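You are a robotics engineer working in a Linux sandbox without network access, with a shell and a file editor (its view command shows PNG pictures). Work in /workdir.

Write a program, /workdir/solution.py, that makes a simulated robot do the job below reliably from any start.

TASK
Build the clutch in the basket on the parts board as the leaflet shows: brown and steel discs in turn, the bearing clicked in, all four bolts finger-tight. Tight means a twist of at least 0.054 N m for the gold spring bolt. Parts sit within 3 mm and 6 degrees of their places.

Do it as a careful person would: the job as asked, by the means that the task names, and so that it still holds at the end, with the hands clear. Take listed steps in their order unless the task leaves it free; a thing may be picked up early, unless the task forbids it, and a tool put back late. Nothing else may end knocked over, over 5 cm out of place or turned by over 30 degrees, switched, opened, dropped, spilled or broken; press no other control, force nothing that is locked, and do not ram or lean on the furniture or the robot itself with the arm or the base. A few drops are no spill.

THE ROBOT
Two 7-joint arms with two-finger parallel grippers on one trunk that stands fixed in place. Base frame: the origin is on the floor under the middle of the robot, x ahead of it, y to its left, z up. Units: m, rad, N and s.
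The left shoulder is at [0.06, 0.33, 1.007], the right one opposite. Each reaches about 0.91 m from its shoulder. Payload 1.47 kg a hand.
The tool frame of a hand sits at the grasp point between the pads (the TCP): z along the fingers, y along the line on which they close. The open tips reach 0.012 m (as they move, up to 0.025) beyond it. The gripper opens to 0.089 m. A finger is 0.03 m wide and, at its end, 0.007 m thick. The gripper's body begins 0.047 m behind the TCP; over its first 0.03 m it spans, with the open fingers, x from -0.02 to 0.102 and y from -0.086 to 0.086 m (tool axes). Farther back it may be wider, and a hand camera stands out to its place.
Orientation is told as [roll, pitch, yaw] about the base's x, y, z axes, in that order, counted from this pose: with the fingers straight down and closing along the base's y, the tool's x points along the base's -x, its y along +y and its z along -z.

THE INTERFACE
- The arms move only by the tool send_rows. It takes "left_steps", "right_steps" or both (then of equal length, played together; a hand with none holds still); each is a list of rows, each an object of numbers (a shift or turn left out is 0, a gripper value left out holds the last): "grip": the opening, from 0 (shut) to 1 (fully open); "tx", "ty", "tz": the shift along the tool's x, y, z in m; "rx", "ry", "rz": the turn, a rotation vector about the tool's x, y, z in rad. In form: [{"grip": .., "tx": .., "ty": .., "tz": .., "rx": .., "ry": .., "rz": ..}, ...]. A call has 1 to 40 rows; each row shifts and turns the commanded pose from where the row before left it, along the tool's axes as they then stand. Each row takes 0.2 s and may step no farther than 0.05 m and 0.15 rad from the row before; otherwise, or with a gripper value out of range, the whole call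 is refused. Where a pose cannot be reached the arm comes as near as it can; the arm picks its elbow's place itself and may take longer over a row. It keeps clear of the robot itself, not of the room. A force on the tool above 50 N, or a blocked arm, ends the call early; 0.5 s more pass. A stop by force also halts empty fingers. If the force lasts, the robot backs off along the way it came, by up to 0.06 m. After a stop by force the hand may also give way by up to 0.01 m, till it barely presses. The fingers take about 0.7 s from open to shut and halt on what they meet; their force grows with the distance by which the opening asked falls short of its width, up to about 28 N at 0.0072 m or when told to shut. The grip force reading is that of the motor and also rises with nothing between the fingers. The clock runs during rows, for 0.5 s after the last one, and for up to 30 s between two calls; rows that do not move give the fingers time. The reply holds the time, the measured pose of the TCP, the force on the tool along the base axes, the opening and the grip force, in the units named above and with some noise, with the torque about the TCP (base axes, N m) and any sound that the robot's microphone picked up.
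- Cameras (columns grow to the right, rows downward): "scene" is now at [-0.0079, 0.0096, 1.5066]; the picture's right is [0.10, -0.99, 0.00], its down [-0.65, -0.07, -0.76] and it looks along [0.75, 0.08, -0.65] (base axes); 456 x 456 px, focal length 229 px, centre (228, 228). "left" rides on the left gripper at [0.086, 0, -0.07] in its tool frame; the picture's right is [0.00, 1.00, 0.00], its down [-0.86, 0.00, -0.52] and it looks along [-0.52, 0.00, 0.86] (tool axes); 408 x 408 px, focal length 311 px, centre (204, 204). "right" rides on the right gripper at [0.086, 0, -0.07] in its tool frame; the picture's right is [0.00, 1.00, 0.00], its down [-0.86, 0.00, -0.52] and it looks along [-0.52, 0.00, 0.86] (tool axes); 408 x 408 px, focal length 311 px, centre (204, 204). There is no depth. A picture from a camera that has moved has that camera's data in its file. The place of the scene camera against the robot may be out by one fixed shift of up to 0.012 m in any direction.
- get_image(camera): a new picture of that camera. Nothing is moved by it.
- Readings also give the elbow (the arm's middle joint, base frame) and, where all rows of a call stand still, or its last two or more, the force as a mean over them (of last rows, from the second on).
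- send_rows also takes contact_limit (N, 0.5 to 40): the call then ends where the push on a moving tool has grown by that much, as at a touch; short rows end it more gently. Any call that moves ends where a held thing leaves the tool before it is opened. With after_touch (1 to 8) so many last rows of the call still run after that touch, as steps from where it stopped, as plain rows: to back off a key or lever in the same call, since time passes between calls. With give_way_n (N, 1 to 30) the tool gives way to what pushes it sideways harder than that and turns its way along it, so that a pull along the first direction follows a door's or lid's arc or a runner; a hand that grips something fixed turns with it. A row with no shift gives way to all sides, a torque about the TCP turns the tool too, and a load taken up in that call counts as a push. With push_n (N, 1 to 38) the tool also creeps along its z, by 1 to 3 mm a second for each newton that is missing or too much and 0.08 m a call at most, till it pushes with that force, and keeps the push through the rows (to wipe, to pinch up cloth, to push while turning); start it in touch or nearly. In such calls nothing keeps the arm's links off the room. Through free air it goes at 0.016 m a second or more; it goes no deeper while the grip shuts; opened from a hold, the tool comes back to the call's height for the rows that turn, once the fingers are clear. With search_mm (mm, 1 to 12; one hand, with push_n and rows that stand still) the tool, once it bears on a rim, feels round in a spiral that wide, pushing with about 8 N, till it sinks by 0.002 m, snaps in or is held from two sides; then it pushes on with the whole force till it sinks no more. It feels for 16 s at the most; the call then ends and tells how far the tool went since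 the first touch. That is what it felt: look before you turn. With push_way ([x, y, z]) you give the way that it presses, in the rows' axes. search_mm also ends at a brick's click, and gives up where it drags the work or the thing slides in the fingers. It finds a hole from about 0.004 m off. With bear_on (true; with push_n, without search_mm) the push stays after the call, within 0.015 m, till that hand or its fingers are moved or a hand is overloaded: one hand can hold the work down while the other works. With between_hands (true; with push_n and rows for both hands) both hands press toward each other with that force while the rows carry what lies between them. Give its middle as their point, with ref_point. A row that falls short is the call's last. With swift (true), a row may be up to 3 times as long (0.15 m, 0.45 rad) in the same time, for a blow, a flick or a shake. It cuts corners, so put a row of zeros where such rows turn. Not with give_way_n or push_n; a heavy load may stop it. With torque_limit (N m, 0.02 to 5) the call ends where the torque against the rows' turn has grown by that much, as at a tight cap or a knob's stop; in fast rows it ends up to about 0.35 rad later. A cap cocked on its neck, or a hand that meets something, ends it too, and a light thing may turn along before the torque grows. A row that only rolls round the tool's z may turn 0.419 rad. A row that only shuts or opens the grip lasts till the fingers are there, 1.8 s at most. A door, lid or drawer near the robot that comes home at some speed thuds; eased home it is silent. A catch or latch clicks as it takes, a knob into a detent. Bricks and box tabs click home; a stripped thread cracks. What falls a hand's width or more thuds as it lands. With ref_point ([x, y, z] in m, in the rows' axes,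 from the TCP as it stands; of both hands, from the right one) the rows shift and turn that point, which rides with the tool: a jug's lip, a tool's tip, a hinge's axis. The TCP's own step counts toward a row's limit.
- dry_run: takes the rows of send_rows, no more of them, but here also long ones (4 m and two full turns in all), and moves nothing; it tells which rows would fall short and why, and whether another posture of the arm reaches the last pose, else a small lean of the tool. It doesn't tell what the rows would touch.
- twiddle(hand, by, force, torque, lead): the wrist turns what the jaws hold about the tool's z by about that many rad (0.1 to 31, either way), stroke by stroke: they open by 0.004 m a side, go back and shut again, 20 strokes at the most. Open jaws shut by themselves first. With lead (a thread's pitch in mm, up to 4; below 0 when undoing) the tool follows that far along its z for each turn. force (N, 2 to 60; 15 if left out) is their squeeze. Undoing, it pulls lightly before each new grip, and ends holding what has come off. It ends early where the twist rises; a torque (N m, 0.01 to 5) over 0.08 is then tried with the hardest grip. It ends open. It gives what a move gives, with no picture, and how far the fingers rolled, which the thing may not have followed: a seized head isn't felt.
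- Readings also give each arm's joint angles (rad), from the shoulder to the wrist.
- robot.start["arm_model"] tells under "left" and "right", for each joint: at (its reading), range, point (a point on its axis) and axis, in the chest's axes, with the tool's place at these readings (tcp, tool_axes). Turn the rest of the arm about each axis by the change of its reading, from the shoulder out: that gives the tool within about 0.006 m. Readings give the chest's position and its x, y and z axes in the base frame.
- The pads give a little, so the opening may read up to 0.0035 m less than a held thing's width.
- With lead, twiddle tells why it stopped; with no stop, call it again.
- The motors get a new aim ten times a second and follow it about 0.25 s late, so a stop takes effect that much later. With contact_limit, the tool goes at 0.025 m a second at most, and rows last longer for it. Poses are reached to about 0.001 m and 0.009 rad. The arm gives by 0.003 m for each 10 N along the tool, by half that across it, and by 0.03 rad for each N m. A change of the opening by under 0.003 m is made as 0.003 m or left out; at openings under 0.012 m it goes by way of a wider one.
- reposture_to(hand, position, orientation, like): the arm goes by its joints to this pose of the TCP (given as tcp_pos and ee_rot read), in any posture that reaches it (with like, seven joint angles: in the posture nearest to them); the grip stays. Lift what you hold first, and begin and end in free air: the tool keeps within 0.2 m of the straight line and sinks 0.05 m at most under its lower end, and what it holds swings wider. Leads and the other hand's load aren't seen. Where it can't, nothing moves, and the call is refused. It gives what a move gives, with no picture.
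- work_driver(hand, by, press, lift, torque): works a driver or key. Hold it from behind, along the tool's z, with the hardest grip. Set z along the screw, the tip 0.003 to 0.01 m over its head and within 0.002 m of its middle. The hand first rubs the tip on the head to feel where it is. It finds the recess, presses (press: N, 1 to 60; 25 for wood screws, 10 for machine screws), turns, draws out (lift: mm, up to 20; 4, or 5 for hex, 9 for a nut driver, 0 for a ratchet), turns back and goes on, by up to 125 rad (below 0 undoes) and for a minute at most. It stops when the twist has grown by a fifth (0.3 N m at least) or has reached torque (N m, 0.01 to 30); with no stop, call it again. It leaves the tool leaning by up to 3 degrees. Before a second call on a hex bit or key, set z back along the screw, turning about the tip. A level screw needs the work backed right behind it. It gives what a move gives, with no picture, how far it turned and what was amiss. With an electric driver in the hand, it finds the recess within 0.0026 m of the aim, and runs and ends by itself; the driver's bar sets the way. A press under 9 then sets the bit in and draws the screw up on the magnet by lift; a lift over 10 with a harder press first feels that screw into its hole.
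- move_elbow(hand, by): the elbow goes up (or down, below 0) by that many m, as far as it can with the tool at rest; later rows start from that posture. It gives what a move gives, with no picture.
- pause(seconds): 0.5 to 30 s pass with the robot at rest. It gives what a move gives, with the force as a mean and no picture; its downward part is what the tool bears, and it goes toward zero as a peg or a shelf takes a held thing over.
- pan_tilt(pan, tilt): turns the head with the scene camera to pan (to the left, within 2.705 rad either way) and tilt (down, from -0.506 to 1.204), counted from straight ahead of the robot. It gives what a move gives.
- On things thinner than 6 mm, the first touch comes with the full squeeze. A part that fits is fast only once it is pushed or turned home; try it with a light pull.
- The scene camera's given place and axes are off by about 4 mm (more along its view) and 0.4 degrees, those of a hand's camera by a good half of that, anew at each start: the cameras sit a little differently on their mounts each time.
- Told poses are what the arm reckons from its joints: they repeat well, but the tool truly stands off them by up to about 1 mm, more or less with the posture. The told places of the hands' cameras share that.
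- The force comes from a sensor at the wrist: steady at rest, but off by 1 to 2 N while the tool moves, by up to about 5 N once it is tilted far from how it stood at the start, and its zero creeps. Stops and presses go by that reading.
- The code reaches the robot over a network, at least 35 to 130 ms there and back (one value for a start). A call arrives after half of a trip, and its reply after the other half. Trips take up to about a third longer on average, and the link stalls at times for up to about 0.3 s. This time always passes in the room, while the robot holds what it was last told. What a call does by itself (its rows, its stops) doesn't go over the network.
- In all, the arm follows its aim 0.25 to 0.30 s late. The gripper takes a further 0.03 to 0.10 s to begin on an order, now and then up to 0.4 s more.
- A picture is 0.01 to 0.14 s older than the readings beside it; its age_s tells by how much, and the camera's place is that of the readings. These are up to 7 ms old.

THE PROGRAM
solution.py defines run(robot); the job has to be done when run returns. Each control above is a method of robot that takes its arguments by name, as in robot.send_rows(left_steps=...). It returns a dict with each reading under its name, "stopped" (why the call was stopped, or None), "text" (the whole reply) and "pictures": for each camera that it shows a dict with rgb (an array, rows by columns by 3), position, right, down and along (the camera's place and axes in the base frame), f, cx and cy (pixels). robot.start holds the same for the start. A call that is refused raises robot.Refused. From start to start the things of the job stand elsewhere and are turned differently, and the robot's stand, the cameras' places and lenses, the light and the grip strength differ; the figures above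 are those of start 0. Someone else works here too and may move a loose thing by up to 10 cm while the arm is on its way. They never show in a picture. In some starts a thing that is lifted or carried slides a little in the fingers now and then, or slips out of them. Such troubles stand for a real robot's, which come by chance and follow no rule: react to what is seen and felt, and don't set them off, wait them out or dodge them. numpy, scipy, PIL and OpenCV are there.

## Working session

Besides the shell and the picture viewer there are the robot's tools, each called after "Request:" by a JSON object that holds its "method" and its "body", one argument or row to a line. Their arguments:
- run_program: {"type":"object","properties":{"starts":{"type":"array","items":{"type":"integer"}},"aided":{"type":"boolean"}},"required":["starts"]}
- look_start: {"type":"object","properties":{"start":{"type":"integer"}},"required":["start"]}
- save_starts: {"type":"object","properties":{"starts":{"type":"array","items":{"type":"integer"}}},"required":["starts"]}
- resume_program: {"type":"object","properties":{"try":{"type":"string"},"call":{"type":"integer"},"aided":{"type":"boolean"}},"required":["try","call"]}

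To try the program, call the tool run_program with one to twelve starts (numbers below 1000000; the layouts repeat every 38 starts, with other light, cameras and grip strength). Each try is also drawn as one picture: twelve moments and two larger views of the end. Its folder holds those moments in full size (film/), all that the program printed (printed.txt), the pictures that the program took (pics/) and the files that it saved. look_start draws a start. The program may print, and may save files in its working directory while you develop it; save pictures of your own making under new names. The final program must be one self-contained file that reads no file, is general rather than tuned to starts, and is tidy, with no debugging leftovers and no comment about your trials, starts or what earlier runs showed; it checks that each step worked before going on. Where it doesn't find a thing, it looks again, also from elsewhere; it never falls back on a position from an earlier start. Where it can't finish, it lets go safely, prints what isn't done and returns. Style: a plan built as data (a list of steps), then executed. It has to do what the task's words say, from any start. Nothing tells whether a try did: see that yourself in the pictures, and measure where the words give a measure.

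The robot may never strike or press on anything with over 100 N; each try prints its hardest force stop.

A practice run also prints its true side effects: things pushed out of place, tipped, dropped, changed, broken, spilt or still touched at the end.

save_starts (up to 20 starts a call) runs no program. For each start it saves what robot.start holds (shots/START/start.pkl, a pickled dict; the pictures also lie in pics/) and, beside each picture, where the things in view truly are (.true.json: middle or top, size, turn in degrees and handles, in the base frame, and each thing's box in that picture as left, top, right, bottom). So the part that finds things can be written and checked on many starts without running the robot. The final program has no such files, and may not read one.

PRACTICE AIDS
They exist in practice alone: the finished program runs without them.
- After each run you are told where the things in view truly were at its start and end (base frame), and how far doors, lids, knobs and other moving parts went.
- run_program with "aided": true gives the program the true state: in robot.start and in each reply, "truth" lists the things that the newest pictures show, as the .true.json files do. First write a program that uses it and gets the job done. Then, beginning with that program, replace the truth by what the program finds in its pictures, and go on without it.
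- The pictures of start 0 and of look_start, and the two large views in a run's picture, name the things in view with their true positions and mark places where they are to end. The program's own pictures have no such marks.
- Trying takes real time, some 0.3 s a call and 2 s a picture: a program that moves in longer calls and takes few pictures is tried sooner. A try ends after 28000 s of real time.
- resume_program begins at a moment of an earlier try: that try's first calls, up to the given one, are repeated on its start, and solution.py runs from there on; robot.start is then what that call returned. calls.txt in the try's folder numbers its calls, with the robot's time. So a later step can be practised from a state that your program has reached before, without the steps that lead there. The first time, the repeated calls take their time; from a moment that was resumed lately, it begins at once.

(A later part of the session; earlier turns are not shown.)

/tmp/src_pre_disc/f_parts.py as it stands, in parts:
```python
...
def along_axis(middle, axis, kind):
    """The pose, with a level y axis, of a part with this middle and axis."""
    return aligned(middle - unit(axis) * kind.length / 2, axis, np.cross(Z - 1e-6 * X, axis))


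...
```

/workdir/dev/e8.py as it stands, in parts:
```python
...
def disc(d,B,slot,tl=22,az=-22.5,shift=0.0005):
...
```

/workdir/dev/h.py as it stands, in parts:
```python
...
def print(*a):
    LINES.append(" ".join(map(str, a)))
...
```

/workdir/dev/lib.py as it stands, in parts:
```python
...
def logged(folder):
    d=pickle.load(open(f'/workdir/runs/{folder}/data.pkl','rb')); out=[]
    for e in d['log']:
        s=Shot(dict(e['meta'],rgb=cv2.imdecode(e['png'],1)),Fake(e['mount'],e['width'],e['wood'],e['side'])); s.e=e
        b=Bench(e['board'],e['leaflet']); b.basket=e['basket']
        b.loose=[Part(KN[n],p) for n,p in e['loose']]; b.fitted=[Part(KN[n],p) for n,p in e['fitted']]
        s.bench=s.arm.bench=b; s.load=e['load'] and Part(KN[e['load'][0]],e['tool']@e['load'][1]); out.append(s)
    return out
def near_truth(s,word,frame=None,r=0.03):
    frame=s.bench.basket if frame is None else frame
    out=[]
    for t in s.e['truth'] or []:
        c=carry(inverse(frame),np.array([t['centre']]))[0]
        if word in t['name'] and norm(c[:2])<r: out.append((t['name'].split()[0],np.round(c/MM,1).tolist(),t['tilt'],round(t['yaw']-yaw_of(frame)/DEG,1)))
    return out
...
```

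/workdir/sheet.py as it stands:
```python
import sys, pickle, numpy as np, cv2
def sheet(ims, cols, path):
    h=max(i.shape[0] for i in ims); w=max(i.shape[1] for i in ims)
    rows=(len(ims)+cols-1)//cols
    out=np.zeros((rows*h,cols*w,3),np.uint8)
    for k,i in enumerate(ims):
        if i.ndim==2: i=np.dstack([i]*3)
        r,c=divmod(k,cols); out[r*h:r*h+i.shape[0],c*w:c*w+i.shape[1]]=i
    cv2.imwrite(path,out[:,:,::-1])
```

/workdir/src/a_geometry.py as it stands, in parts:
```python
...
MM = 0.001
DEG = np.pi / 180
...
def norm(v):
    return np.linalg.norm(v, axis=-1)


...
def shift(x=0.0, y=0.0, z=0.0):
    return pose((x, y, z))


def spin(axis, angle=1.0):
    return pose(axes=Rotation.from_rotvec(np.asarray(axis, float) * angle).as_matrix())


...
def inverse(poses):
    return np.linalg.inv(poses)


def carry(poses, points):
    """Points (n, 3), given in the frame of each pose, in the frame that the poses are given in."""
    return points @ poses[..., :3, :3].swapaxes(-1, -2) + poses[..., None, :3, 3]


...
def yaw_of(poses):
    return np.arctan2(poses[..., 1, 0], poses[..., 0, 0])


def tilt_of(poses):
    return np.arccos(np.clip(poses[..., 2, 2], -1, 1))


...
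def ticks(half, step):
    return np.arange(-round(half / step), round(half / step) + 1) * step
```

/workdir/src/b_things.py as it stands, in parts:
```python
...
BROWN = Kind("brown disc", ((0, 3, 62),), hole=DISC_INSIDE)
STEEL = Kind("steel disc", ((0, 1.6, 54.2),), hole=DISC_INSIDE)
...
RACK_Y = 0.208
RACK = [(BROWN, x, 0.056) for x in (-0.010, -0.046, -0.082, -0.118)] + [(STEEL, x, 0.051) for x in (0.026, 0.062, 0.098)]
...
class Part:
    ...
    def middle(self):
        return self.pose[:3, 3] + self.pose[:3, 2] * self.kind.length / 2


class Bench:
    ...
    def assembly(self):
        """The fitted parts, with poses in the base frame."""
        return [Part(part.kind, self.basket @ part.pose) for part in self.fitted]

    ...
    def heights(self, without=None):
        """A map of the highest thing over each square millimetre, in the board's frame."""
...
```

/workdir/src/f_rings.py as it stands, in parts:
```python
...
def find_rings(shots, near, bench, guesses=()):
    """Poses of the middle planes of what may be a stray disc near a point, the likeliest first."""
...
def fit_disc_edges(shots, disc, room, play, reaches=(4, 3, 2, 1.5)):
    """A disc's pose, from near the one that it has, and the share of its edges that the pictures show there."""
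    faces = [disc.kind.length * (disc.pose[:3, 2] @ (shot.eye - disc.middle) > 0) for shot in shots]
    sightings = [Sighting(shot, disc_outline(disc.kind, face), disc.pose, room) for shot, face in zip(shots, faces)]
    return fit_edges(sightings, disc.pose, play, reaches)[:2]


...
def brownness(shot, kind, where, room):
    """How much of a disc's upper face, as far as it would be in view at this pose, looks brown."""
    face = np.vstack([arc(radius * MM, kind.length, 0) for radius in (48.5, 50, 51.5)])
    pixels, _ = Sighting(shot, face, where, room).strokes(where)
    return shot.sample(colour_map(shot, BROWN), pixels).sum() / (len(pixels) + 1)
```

Request:
{"method": "run_program", "body": {
  "starts": [0,2,3,12,16,20],
  "aided": true
}}

```text
start 0: the program ran to its end; ended at 620 s after 381 calls; force stops 0; side effects: none; picture: runs/036_start0/film.png
truly, at the start (base frame, m): brown friction disc middle [0.557, 0.348, 0.81], turned -90.0 degrees; steel clutch disc middle [0.701, 0.348, 0.805], turned -90.0 degrees; brown friction disc middle [0.593, 0.348, 0.81], turned -90.0 degrees; steel clutch disc middle [0.737, 0.348, 0.805], turned -90.0 degrees; brown friction disc middle [0.629, 0.348, 0.81], turned -90.0 degrees; steel clutch disc middle [0.773, 0.348, 0.805], turned -90.0 degrees; brown friction disc middle [0.665, 0.348, 0.81], turned -90.0 degrees; four-cup pressure plate middle [0.75, 0.005, 0.765], turned -3.0 degrees; red clutch spring middle [0.527, 0.176, 0.766], turned -165.0 degrees; red clutch spring middle [0.833, -0.01, 0.754], turned 52.0 degrees; red clutch spring middle [0.725, -0.091, 0.766], turned 130.0 degrees; red clutch spring middle [0.608, -0.2, 0.766], turned -4.0 degrees; black lifter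 pin middle [0.767, -0.194, 0.761], turned 154.0 degrees; gold spring bolt middle [0.79, -0.124, 0.763], turned 39.0 degrees; gold spring bolt middle [0.573, 0.088, 0.763], turned 52.0 degrees; gold spring bolt middle [0.608, 0.018, 0.763], turned -23.0 degrees
truly, at the end (base frame, m): brown friction disc middle [0.557, 0.348, 0.81], turned -90.0 degrees; steel clutch disc middle [0.675, 0.14, 0.778], turned 109.0 degrees; brown friction disc middle [0.593, 0.348, 0.81], turned -90.0 degrees; steel clutch disc middle [0.738, 0.349, 0.805], turned -90.0 degrees; brown friction disc middle [0.69, 0.235, 0.781], turned -91.0 degrees; steel clutch disc middle [0.774, 0.348, 0.805], turned -90.0 degrees; four-cup pressure plate middle [0.75, 0.005, 0.765], turned -3.0 degrees; red clutch spring middle [0.527, 0.176, 0.766], turned -165.0 degrees; orange shop t-shirt middle [0.957, 0.684, 0.784], its own corners (two of the hem, then the upper outer ends) [[0.949, 0.777, 0.743], [0.976, 0.673, 0.742], [0.828, 0.764, 0.752], [1.017, 0.752, 0.741]], the middle of its top edge [0.925, 0.573, 0.745], 12% lying open
3 brown disc 2 FAILED c381 t620  -102.6 g2.6 | [ 0.1 -0.6 -4.2] t0 y45

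start 2: the program ran to its end; ended at 675 s after 414 calls; force stops 0; side effects: none; picture: runs/036_start2/film.png
truly, at the start (base frame, m): brown friction disc middle [0.407, 0.248, 0.81], turned -90.0 degrees; steel clutch disc middle [0.551, 0.248, 0.805], turned -90.0 degrees; brown friction disc middle [0.443, 0.248, 0.81], turned -90.0 degrees; steel clutch disc middle [0.587, 0.248, 0.805], turned -90.0 degrees; brown friction disc middle [0.479, 0.248, 0.81], turned -90.0 degrees; steel clutch disc middle [0.623, 0.248, 0.805], turned -90.0 degrees; brown friction disc middle [0.515, 0.248, 0.81], turned -90.0 degrees; four-cup pressure plate middle [0.585, -0.14, 0.765], turned -90.0 degrees; red clutch spring middle [0.385, -0.159, 0.766], turned -63.0 degrees; red clutch spring middle [0.67, -0.098, 0.754], turned -12.0 degrees; red clutch spring middle [0.464, -0.182, 0.766], turned -179.0 degrees; red clutch spring middle [0.564, -0.33, 0.754], turned 23.0 degrees; black lifter pin middle [0.481, -0.309, 0.761], turned 10.0 degrees; gold spring bolt middle [0.395, 0.034, 0.763], turned 127.0 degrees; gold spring bolt middle [0.72, -0.24, 0.751], turned 67.0 degrees; gold spring bolt middle [0.517, -0.061, 0.763], turned -166.0 degrees
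truly, at the end (base frame, m): brown friction disc middle [0.407, 0.248, 0.81], turned -90.0 degrees; brown friction disc middle [0.443, 0.248, 0.81], turned -90.0 degrees; steel clutch disc middle [0.525, 0.04, 0.782], turned 160.0 degrees; brown friction disc middle [0.526, 0.041, 0.78], turned 0.0 degrees; steel clutch disc middle [0.623, 0.248, 0.805], turned -90.0 degrees; brown friction disc middle [0.524, 0.039, 0.775], turned 135.0 degrees; four-cup pressure plate middle [0.585, -0.14, 0.765], turned -90.0 degrees; red clutch spring middle [0.385, -0.159, 0.766], turned -63.0 degrees; red clutch spring middle [0.464, -0.182, 0.766], turned -179.0 degrees; gold spring bolt middle [0.395, 0.034, 0.763], turned 127.0 degrees; gold spring bolt middle [0.517, -0.061, 0.763], turned -166.0 degrees; blue release bearing middle [0.391, -0.315, 0.752], turned 69.0 degrees
4 steel disc 2  c413 t669  -97.7 g1.5 -44.1 g11.6 -51.5 | [ 0.3 -0.2  0.4] t0 y160

start 3: the program ran to its end; ended at 850 s after 516 calls; force stops 0; side effects: none; picture: runs/036_start3/film.png
truly, at the start (base frame, m): brown friction disc middle [0.457, 0.198, 0.81], turned -90.0 degrees; steel clutch disc middle [0.601, 0.198, 0.805], turned -90.0 degrees; brown friction disc middle [0.493, 0.198, 0.81], turned -90.0 degrees; steel clutch disc middle [0.637, 0.198, 0.805], turned -90.0 degrees; brown friction disc middle [0.529, 0.198, 0.81], turned -90.0 degrees; steel clutch disc middle [0.673, 0.198, 0.805], turned -90.0 degrees; brown friction disc middle [0.565, 0.198, 0.81], turned -90.0 degrees; four-cup pressure plate middle [0.676, -0.181, 0.765], turned -80.0 degrees; red clutch spring middle [0.471, -0.062, 0.766], turned 154.0 degrees; red clutch spring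 middle [0.476, -0.111, 0.766], turned 130.0 degrees; red clutch spring middle [0.699, -0.069, 0.766], turned -150.0 degrees; red clutch spring middle [0.676, -0.31, 0.766], turned -85.0 degrees; black lifter pin middle [0.582, -0.319, 0.761], turned -180.0 degrees; gold spring bolt middle [0.409, -0.121, 0.751], turned 103.0 degrees; gold spring bolt middle [0.432, -0.278, 0.763], turned -177.0 degrees; gold spring bolt middle [0.444, -0.008, 0.763], turned -9.0 degrees
truly, at the end (base frame, m): brown friction disc middle [0.457, 0.198, 0.81], turned -90.0 degrees; steel clutch disc middle [0.576, -0.01, 0.778], turned -117.0 degrees; brown friction disc middle [0.493, 0.198, 0.81], turned -90.0 degrees; steel clutch disc middle [0.575, -0.009, 0.782], turned -83.0 degrees; brown friction disc middle [0.575, -0.009, 0.78], turned 180.0 degrees; steel clutch disc middle [0.673, 0.198, 0.805], turned -90.0 degrees; brown friction disc middle [0.575, -0.011, 0.775], turned -135.0 degrees; four-cup pressure plate middle [0.676, -0.181, 0.765], turned -80.0 degrees; red clutch spring middle [0.471, -0.062, 0.766], turned 154.0 degrees; red clutch spring middle [0.476, -0.111, 0.766], turned 130.0 degrees; gold spring bolt middle [0.409, -0.121, 0.751], turned 103.0 degrees; gold spring bolt middle [0.444, -0.008, 0.763], turned -9.0 degrees
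4 steel disc 2  c513 t841  -97.7 g1.5 T-10.8 g11.6 -51.2 | [-0.6  1.1  0. ] t0 y-83

start 12: the program ran to its end; ended at 332 s after 220 calls; force stops 0; side effects: none; picture: runs/036_start12/film.png
truly, at the start (base frame, m): brown friction disc middle [0.407, 0.248, 0.81], turned -90.0 degrees; steel clutch disc middle [0.551, 0.248, 0.805], turned -90.0 degrees; brown friction disc middle [0.443, 0.248, 0.81], turned -90.0 degrees; steel clutch disc middle [0.587, 0.248, 0.805], turned -90.0 degrees; brown friction disc middle [0.479, 0.248, 0.81], turned -90.0 degrees; steel clutch disc middle [0.623, 0.248, 0.805], turned -90.0 degrees; brown friction disc middle [0.515, 0.248, 0.81], turned -90.0 degrees; four-cup pressure plate middle [0.551, -0.13, 0.765], turned 175.0 degrees; red clutch spring middle [0.682, 0.121, 0.749], turned 90.0 degrees; red clutch spring middle [0.346, -0.092, 0.754], turned 4.0 degrees; red clutch spring middle [0.352, 0.033, 0.754], turned 179.0 degrees; red clutch spring middle [0.402, -0.319, 0.754], turned 32.0 degrees; black lifter pin middle [0.575, -0.295, 0.761], turned -124.0 degrees; gold spring bolt middle [0.431, -0.012, 0.763], turned -49.0 degrees; gold spring bolt middle [0.68, -0.195, 0.751], turned -26.0 degrees; gold spring bolt middle [0.335, -0.029, 0.751], turned -123.0 degrees
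truly, at the end (base frame, m): brown friction disc middle [0.407, 0.248, 0.81], turned -90.0 degrees; steel clutch disc middle [0.552, 0.248, 0.805], turned -90.0 degrees; brown friction disc middle [0.443, 0.248, 0.81], turned -90.0 degrees; steel clutch disc middle [0.587, 0.248, 0.805], turned -90.0 degrees; brown friction disc middle [0.479, 0.248, 0.81], turned -90.0 degrees; steel clutch disc middle [0.623, 0.248, 0.805], turned -90.0 degrees; brown friction disc middle [0.531, 0.029, 0.8], turned -165.0 degrees; four-cup pressure plate middle [0.551, -0.13, 0.765], turned 175.0 degrees; red clutch spring middle [0.352, 0.033, 0.754], turned 179.0 degrees; red clutch spring middle [0.402, -0.319, 0.754], turned 32.0 degrees; gold spring bolt middle [0.431, -0.012, 0.763], turned -49.0 degrees; clutch basket with hub middle [0.525, 0.04, 0.782], turned -90.0 degrees; clutch parts board middle [0.515, 0.01, 0.758], turned -90.0 degrees; clutch leaflet middle [0.821, -0.015, 0.873], turned -86.0 degrees
1 brown disc 1 FAILED c220 t332  -102.9 g2.9 -26.6 g18.4 -58.4 T40.9 T52.7 | [  6.  -11.4  25.7] t2 y-165

start 16: the program ran to its end; ended at 555 s after 374 calls; force stops 0; side effects: none; picture: runs/036_start16/film.png
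truly, at the start (base frame, m): brown friction disc middle [0.457, 0.248, 0.81], turned -90.0 degrees; steel clutch disc middle [0.601, 0.248, 0.805], turned -90.0 degrees; brown friction disc middle [0.493, 0.248, 0.81], turned -90.0 degrees; steel clutch disc middle [0.637, 0.248, 0.805], turned -90.0 degrees; brown friction disc middle [0.529, 0.248, 0.81], turned -90.0 degrees; steel clutch disc middle [0.673, 0.248, 0.805], turned -90.0 degrees; brown friction disc middle [0.565, 0.248, 0.81], turned -90.0 degrees; four-cup pressure plate middle [0.635, -0.14, 0.765], turned -90.0 degrees; red clutch spring middle [0.745, -0.233, 0.754], turned -104.0 degrees; red clutch spring middle [0.442, -0.136, 0.766], turned 25.0 degrees; red clutch spring middle [0.501, -0.072, 0.766], turned 43.0 degrees; red clutch spring middle [0.402, -0.317, 0.754], turned 146.0 degrees; black lifter pin middle [0.578, -0.348, 0.749], turned 24.0 degrees; gold spring bolt middle [0.7, 0.112, 0.763], turned 163.0 degrees; gold spring bolt middle [0.43, -0.199, 0.763], turned -109.0 degrees; gold spring bolt middle [0.588, -0.233, 0.763], turned -71.0 degrees
truly, at the end (base frame, m): brown friction disc middle [0.457, 0.248, 0.81], turned -90.0 degrees; brown friction disc middle [0.493, 0.248, 0.81], turned -90.0 degrees; steel clutch disc middle [0.576, 0.038, 0.782], turned 166.0 degrees; brown friction disc middle [0.576, 0.039, 0.78], turned -135.0 degrees; steel clutch disc middle [0.673, 0.248, 0.805], turned -90.0 degrees; brown friction disc middle [0.576, 0.039, 0.775], turned -45.0 degrees; four-cup pressure plate middle [0.635, -0.14, 0.765], turned -90.0 degrees; red clutch spring middle [0.442, -0.136, 0.766], turned 25.0 degrees; red clutch spring middle [0.501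, -0.072, 0.766], turned 43.0 degrees; red clutch spring middle [0.402, -0.317, 0.754], turned 146.0 degrees
4 steel disc 2  c372 t547  -97.1 g1.6 -100.4 g1.6 -51.3 | [-0.2 -1.3 -0.3] t0 y166

start 20: the program ran to its end; ended at 740 s after 449 calls; force stops 0; side effects: none; picture: runs/036_start20/film.png
truly, at the start (base frame, m): brown friction disc middle [0.507, 0.298, 0.81], turned -90.0 degrees; steel clutch disc middle [0.651, 0.298, 0.805], turned -90.0 degrees; brown friction disc middle [0.543, 0.298, 0.81], turned -90.0 degrees; steel clutch disc middle [0.687, 0.298, 0.805], turned -90.0 degrees; brown friction disc middle [0.579, 0.298, 0.81], turned -90.0 degrees; steel clutch disc middle [0.723, 0.298, 0.805], turned -90.0 degrees; brown friction disc middle [0.615, 0.298, 0.81], turned -90.0 degrees; four-cup pressure plate middle [0.693, -0.096, 0.765], turned 16.0 degrees; red clutch spring middle [0.482, 0.041, 0.766], turned 8.0 degrees; red clutch spring middle [0.518, 0.036, 0.766], turned 1.0 degrees; red clutch spring middle [0.517, -0.276, 0.754], turned 72.0 degrees; black lifter pin middle [0.627, -0.22, 0.761], turned -57.0 degrees; gold spring bolt middle [0.449, -0.043, 0.751], turned -2.0 degrees; gold spring bolt middle [0.761, 0.049, 0.751], turned 79.0 degrees; gold spring bolt middle [0.532, 0.127, 0.763], turned -46.0 degrees; gold spring bolt middle [0.752, -0.198, 0.763], turned 64.0 degrees
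truly, at the end (base frame, m): brown friction disc middle [0.507, 0.298, 0.81], turned -90.0 degrees; brown friction disc middle [0.543, 0.298, 0.81], turned -90.0 degrees; steel clutch disc middle [0.625, 0.089, 0.782], turned 17.0 degrees; brown friction disc middle [0.625, 0.091, 0.78], turned -180.0 degrees; steel clutch disc middle [0.723, 0.298, 0.805], turned -90.0 degrees; brown friction disc middle [0.625, 0.089, 0.775], turned 45.0 degrees; four-cup pressure plate middle [0.693, -0.096, 0.765], turned 16.0 degrees; red clutch spring middle [0.487, 0.17, 0.766], turned 179.0 degrees; red clutch spring middle [0.518, 0.036, 0.766], turned 1.0 degrees; gold spring bolt middle [0.532, 0.127, 0.763], turned -46.0 degrees
4 steel disc 2  c448 t733  -98.3 g1.7 T1.7 g11.5 -49.4 | [-0.2 -0.7  0.5] t0 y17
```

```bash
cd /workdir && tail -n 40 runs/036*/log.txt | cut -c1-170 | grep -v "forced drop\|finding the\|drop at\|^$"
```

```text
==> runs/036_start0/log.txt <==
   found brown disc [12, 105, 47] t56 after 12 shots (from #17) err 1.1 true t54
   take [12, 105, 47] t56: left EDGE tool t56 cost 3.8 z22.1
1 brown disc 1  c189 t293  -102.1 g2.6 -74.2 g18.2 -57.2 -40.3 g81.2 -40.8 | [ 0.  -0.7 -0.2] t0 y45
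   ! 204 send_rows  heard: thud
   found steel disc [34, 122, 29] t34 after 5 shots (from #35) err 1.2 true t34
   take [34, 122, 29] t34: left EDGE tool t34 cost 3.9 z21.3
2 steel disc 1  c254 t393  -97.6 g1.7 -45.7 g11.9 -48.5 | [ 0.1 -0.6  1.1] t180 y109
brown disc 2: the brown disc isn't to be seen
brown disc 2: the brown disc isn't to be seen
3 brown disc 2 FAILED c381 t620  -102.6 g2.6 | [ 0.1 -0.6 -4.2] t0 y45
==> runs/036_start12/log.txt <==
brown disc 1: the brown disc isn't to be seen
   found brown disc [8, 95, 23] t29 after 5 shots (from #29) err 3.1 true t28
   take [8, 95, 23] t29: left EDGE tool t13 cost 5.2 z17.1
   take [7, -10, 46] t0: left HOLD tool t0 cost 0.9 z14.5
brown disc 1: the fingers don't get into the brown disc
   take [7, -11, 46] t0: left HOLD tool t0 cost 2.0 z14.5
brown disc 1: the fingers don't get into the brown disc
1 brown disc 1 FAILED c220 t332  -102.9 g2.9 -26.6 g18.4 -58.4 T40.9 T52.7 | [  6.  -11.4  25.7] t2 y-165
==> runs/036_start16/log.txt <==
   found brown disc [9, 95, 35] t14 after 5 shots (from #17) err 1.2 true t13
   take [9, 95, 35] t14: left EDGE tool t14 cost 3.8 z22.1
1 brown disc 1  c158 t226  -102.0 g2.9 -38.1 g18.0 -57.3 T39.5 g81.2 -39.7 | [ 0.1  0.6 -0.4] t0 y-45
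   found steel disc [25, 76, 28] t33 after 5 shots (from #28) err 1.4 true t32
   take [25, 76, 28] t33: left EDGE tool t16 cost 5.8 z16.3
2 steel disc 1  c223 t319  -97.5 g1.6 -8.8 g12.4 -49.6 | [1.  0.6 0.3] t0 y-125
   found brown disc [-39, 55, 31] t34 after 5 shots (from #37) err 0.5 true t33
   take [-39, 55, 31] t34: left EDGE tool t34 cost 5.5 z22.1
3 brown disc 2  c306 t435  -102.5 g2.9 -50.8 g18.4 -56.9 T39.5 g81.5 -39.1 | [ 0.  -0.5  0.1] t0 y-135
   ! 321 send_rows  heard: thud
   found steel disc [67, 77, 54] t90 after 5 shots (from #48) err 0.7 true t90
   take [67, 77, 54] t90: left pinch tool t0 cost 0.0 z0.8
4 steel disc 2  c372 t547  -97.1 g1.6 -100.4 g1.6 -51.3 | [-0.2 -1.3 -0.3] t0 y166
==> runs/036_start2/log.txt <==
   found brown disc [22, 99, 46] t56 after 14 shots (from #17) err 0.6 true t54
   take [22, 99, 46] t56: left pinch tool t27 cost 5.2 z4.7
1 brown disc 1  c199 t335  -102.2 g2.8 -83.6 g3.2 -71.5 T39.7 g82.0 -39.9 | [ 0.2 -0.3  0.2] t0 y135
   found steel disc [40, 52, 31] t36 after 5 shots (from #37) err 0.7 true t35
   take [40, 52, 31] t36: left EDGE tool t19 cost 5.8 z16.3
2 steel disc 1  c262 t434  -97.8 g1.5 -10.5 g12.0 -47.8 | [1.3 0.8 0.9] t180 y82
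   found brown disc [-41, 97, 32] t33 after 5 shots (from #46) err 0.5 true t32
   take [-41, 97, 32] t33: left EDGE tool t33 cost 3.8 z22.1
3 brown disc 2  c347 t567  -102.7 g2.8 -48.4 g18.1 -56.5 -39.6 g80.8 -40.2 | [0.3 1.  0.5] t0 y0
   found steel disc [25, 60, 31] t38 after 5 shots (from #57) err 1.2 true t38
   take [25, 60, 31] t38: left EDGE tool t38 cost 4.1 z21.3
4 steel disc 2  c413 t669  -97.7 g1.5 -44.1 g11.6 -51.5 | [ 0.3 -0.2  0.4] t0 y160
==> runs/036_start20/log.txt <==
   found brown disc [12, 105, 46] t58 after 5 shots (from #17) err 1.8 true t57
   take [12, 105, 46] t58: left EDGE tool t58 cost 3.8 z22.1
1 brown disc 1  c165 t271  -102.7 g2.9 -74.1 g18.5 -56.8 -40.2 g80.4 -40.5 | [ 0.  -0.8  0.1] t0 y45
steel disc 1: the steel disc is no longer where it was
   found steel disc [28, 207, 51] t89 after 5 shots (from #28) err 1.0 true t88
   take [28, 207, 51] t89: left pinch tool t1 cost 0.0 z0.8
   found steel disc [122, 94, -1] t3 after 5 shots (from #34) err 0.5 true t2
   take [122, 94, -1] t3: left EDGE tool t10 cost 7.3 z20.8
2 steel disc 1  c261 t436  -97.6 g1.7 T-11.4 g12.0 -47.8 | [0.9 0.4 1. ] t0 y-105
brown disc 2: the brown disc isn't to be seen
   found brown disc [-11, 79, 25] t28 after 5 shots (from #51) err 0.4 true t27
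   take [-11, 79, 25] t28: left EDGE tool t12 cost 5.2 z17.1
3 brown disc 2  c379 t624  -102.4 g2.9 -25.2 g18.5 -57.6 T40.7 g80.4 -39.3 | [-0.2 -0.1  1.2] t0 y180
   found steel disc [132, 21, -2] t13 after 5 shots (from #62) err 0.8 true t13
   take [132, 21, -2] t13: left EDGE tool t6 cost 7.3 z20.8
4 steel disc 2  c448 t733  -98.3 g1.7 T1.7 g11.5 -49.4 | [-0.2 -0.7  0.5] t0 y17
==> runs/036_start3/log.txt <==
   found brown disc [-22, 102, 50] t63 after 5 shots (from #17) err 0.3 true t61
   take [-22, 102, 50] t63: left pinch tool t27 cost 0.1 z1.5
   found brown disc [-40, 44, 25] t27 after 5 shots (from #25) err 1.1 true t27
   take [-40, 44, 25] t27: left EDGE tool t8 cost 6.1 z17.1
1 brown disc 1  c207 t334  -103.2 g2.7 -89.9 g2.7 -71.5 -20.7 g18.4 -57.8 T41.0 g80.4 -39.2 | [-0.5  1.  -0.2] t180 y-135
   found steel disc [96, 72, 0] t1 after 5 shots (from #36) err 1.0 true t1
   slide [15.  0.  0.]
   found steel disc [96, 72, 0] t1 after 5 shots (from #41) err 1.0 true t1
   slide [15.  0.  0.]
   found steel disc [98, 72, -1] t1 after 5 shots (from #46) err 1.0 true t1
   slide [15.  0.  0.]
   found steel disc [99, 71, -1] t1 after 5 shots (from #51) err 0.7 true t1
   take [99, 71, -1] t1: left EDGE tool t1 cost 5.7 z21.3
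2 steel disc 1  c363 t608  -96.8 g1.5 g0.0 T2.4 g0.0 T2.2 g0.0 T2.2 T-9.3 g11.6 -48.7 | [-0.4  0.2  0.6] t0 y-117
   found brown disc [2, 69, 28] t31 after 5 shots (from #60) err 1.3 true t31
   take [2, 69, 28] t31: left EDGE tool t31 cost 4.9 z22.1
3 brown disc 2  c447 t725  -103.5 g2.7 T47.7 g18.0 -56.7 T40.6 g80.8 -40.1 | [-0.5  1.   0.2] t0 y180
   found steel disc [114, 36, -1] t3 after 5 shots (from #71) err 1.9 true t2
   take [114, 36, -1] t3: left EDGE tool t9 cost 6.9 z16.9
4 steel disc 2  c513 t841  -97.7 g1.5 T-10.8 g11.6 -51.2 | [-0.6  1.1  0. ] t0 y-83
```

```bash
cd /workdir && cat > dev/r2.py <<'E'
# replays the disc searches of runs: for each set of 3 wide views the candidates, and the close checks
exec(open('/workdir/dev/lib.py').read())
def searches(f):
    S=logged(f); i=0
    while i<len(S):
        if S[i].e['tag']=='look<search_disc':
            j=i
            while j<len(S) and S[j].e['tag']=='look<search_disc' and S[j].e['step']==S[i].e['step']: j+=1
            yield S,i,j; i=j
        else: i+=1
def truth_of(V,kind):
    b=V[0].bench; T=[t for s in V for t in s.e['truth'] or [] if kind.name.split()[0] in t['name'] and 'disc' in t['name']]
    return [t for t in T if all(norm(np.array(t['centre'])-p.middle)>0.006 for p in b.assembly()+[q for q in b.loose[1:]] if p.kind is kind)]
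if len(sys.argv)>1:
  for f in sys.argv[1:]:
    for S,i,j in searches(f):
        if j-i==5: continue
        V=S[i:i+3]; b=V[0].bench; kind=BROWN if 'brown' in V[0].e['step'] else STEEL; disc=next(p for p in b.loose if p.kind is kind); disc.known=False
        T=truth_of(V,kind); c=np.array(T[0]['centre']); print(f,i,j,'true',np.round(carry(inverse(b.board),c[None])[0]/MM),T[0]['tilt'],'lost',np.round(carry(inverse(b.board),disc.middle[None])[0]/MM))
        rings=find_rings(V,np.array([*disc.middle[:2],b.board[2,3]+.03]),b,[b.board@shift(x,RACK_Y,h)@spin(Y,90*DEG) for k,x,h in RACK if k is kind])
        for k,r in enumerate(rings[:3]):
            C=S[i+3+2*k:i+5+2*k]; room=b.heights(without=disc)
            w=along_axis(r[:3,3],r[:3,2]*np.copysign(1,r[2,2]),kind)
            for reaches in (8,6,4),(4,3,2): w,sh0=fit_disc_edges(C,Part(STEEL,w),room,(5,5,5,5,5,0),reaches)
            w,sh=max((fit_disc_edges(C,Part(kind,w@spin(Z,t)),room,(2,2,2,2,2,2),(2,1.5)) for t in ticks(21*DEG,3*DEG)),key=lambda f:f[1])
            print('   ring err %.0f t%d -> err %.1f t%d share %.2f %.2f brown'%(norm(r[:3,3]-c)/MM,tilt_of(r)/DEG,norm(Part(kind,w).middle-c)/MM,tilt_of(w)/DEG,sh0,sh),np.round([brownness(s,kind,w,room) for s in C],2))
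E
python3 dev/r2.py 036_start0 036_start12 036_start2 036_start20; python3 - <<'E'
exec(open('/workdir/dev/lib.py').read())
S=logged('036_start12')
for i,s in enumerate(S[33:],33): print(i,s.e['tag'],s.e['call'],near_truth(s,'brown'),np.round((inverse(s.bench.board)@s.bench.basket)[:3,3]/MM,1),np.round((inverse(s.bench.board)@s.e['tool'])[:3,3]/MM,1),round(yaw_of(inverse(s.bench.board)@s.e['tool'])/DEG))
E
```

```text
036_start0 17 29 true [ 10. 105.  48.] 54 lost [-8. 78. -1.]
   ring err 253 t84 -> err 254.3 t84 share 0.25 0.27 brown [0. 0.]
   ring err 145 t91 -> err 144.7 t91 share 0.23 0.23 brown [0. 0.]
036_start0 44 68 true [15. 95. 27.] 27 lost [-53.  88.  -1.]
036_start12 17 34 true [ 7. 95. 28.] 28 lost [-29.  83.  -1.]
   ring err 12 t150 -> err 10.0 t21 share 0.30 0.31 brown [0.11 0.19]
036_start2 17 31 true [ 21. 100.  47.] 54 lost [-28.  84.  -1.]
   ring err 28 t123 -> err 28.3 t50 share 0.20 0.22 brown [0.44 0.06]
   ring err 12 t120 -> err 12.4 t61 share 0.31 0.33 brown [0.15 0.46]
   ring err 23 t126 -> err 20.8 t51 share 0.23 0.21 brown [0.1  0.26]
036_start20 43 56 true [-12.  80.  27.] 27 lost [-44.  77.  -1.]
   ring err 165 t130 -> err 167.1 t48 share 0.11 0.12 brown [0.02 0.01]
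33 look<search_disc 164 [] [ 0. -0.  0.] [ 42.8  95.3 143.7] 0
34 take_disc<fit_disc 169 [] [ 0. -0.  0.] [ 46.9  87.9 105.3] -116
35 lay_disc<fit_disc 181 [('brown', [1.5, -3.3, 93.6], 11, np.float64(-162.7))] [ 0. -0.  0.] [ 12.1 -50.6 117.6] -157
36 hover_over<disc_in_basket 192 [('brown', [6.0, -11.0, 46.3], 2, np.float64(-165.0))] [ 0.5 -0.3  0.3] [  0.3  -0.2 107.7] -89
37 take_disc<fit_disc 196 [('brown', [5.8, -11.4, 46.3], 2, np.float64(-165.1))] [0.7 0.  0.3] [  7.3 -10.4 115.3] -98
38 hover_over<disc_in_basket 208 [('brown', [5.6, -11.5, 46.6], 2, np.float64(-165.0))] [0.9 0.2 0. ] [  0.3   0.2 106.9] -89
39 take_disc<fit_disc 212 [('brown', [5.4, -11.3, 46.5], 2, np.float64(-165.1))] [ 1.  -0.   0.1] [  7.  -10.6 115.3] -52
```

```bash
cd /workdir && ls && wc src/*.py && cat build.sh dev.sh && cat src/j_plan.py
```

```text
build.sh
dev
dev.sh
mk.sh
pics
runs
sheet.py
shots
show.py
show2.py
solution.py
src
start0
t1.py
t10.py
t11.py
t12.py
t13.py
t14.py
t15.py
t16.py
t17.py
t2.py
t3.py
t4.py
t5.py
t6.py
t7.py
t8.py
t9.py
tri.py
v
   123    469   3454 src/a_geometry.py
   215   1430  10802 src/b_things.py
   350   1980  17263 src/c_arm.py
   143    712   6237 src/d_pictures.py
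   157   1140   8566 src/e_edges.py
   212   1478  11935 src/f_parts.py
   129   1023   8010 src/f_rings.py
   250   2039  15383 src/g_grips.py
   213   1339  11708 src/h_eyes.py
   414   2715  22723 src/i_work.py
    56    252   2054 src/j_plan.py
  2262  14577 118135 total
#!/bin/bash
# build.sh [extra files]: concatenates src/*.py (+ extras) into solution.py
cd /workdir; cat src/[a-z]_*.py "$@" > solution.py; python -c "import ast;ast.parse(open('/workdir/solution.py').read())"
#!/bin/bash
# dev.sh "python settings" [try step] : builds src + harness; with try/step embeds that state and prints the call number
cd /workdir; echo "$1" > /tmp/settings.py
if [ -n "$2" ]; then python3 - "$2" "$3" >> /tmp/settings.py <<'PY'
import sys,pickle,base64
b=pickle.load(open(f'/workdir/runs/{sys.argv[1]}/data.pkl','rb'))['states'][int(sys.argv[2])]
print('RESUME=%r; FIRST=%s'%(base64.b64encode(b),sys.argv[2])); print('call',pickle.loads(b)['calls'],file=sys.stderr)
PY
fi
./build.sh dev/h.py /tmp/settings.py; python3 -c "exec(open('solution.py').read())" && wc -l solution.py


# --------------------------------------------------------------------------- the plan

@dataclass(frozen=True)
class Step:
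    name: str
    skill: object  # a method of Fitter
    kind: Kind = None
    seat: tuple = (0, 0, 0)  # of the part's lower end, in the basket's frame


def disc_step(layer):
    seat = 0, 0, STACK_FLOOR + layer // 2 * (BROWN.length + STEEL.length) + layer % 2 * BROWN.length
    kind = STEEL if layer % 2 else BROWN
    return Step(f"{kind.name} {layer // 2 + 1}", Fitter.fit_disc, kind, seat)


PLAN = [
    Step("finding the parts", Fitter.get_bearings),
    *[disc_step(layer) for layer in range(7)],
    Step("pressure plate", Fitter.fit_part, PLATE, (0, 0, 24.3 * MM)),
    Step("bearing", Fitter.fit_part, BEARING, (0, 0, 45 * MM)),
    Step("clicking the bearing in", Fitter.click_bearing, BEARING, (0, 0, 43.8 * MM)),
    *[Step(f"spring {n}", Fitter.fit_part, SPRING, (x, y, 26 * MM)) for n, (x, y, _) in enumerate(POSTS, 1)],
    *[step for n, (x, y, _) in enumerate(POSTS, 1)
      for step in (Step(f"bolt {n}", Fitter.fit_part, BOLT, (x, y, 49 * MM)),
                   Step(f"tightening bolt {n}", Fitter.tighten_bolt, BOLT, (x, y, 43 * MM)))],
    Step("lifter pin", Fitter.fit_part, PIN, (0, 0, 44 * MM)),
]
TRIES, SAME_SETBACKS = 7, 3


def attempt(fitter, step):
    """Tries a step until it has worked; False if it won't."""
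    setbacks = []
    while len(setbacks) < TRIES and not (setbacks and setbacks.count(setbacks[-1]) >= SAME_SETBACKS):
        try:
            step.skill(fitter, step)
            return True
        except Setback as setback:
            setbacks.append(str(setback))
            print(f"{step.name}: {setback}")
            fitter.make_safe()
    return False


def run(robot):
    fitter = Fitter(robot)
    for number, step in enumerate(PLAN):
        if not attempt(fitter, step):
            print("Not done:", ", ".join(step.name for step in PLAN[number:]))
            break
    for arm in fitter.both:
        with contextlib.suppress(Setback):
            arm.park()
```

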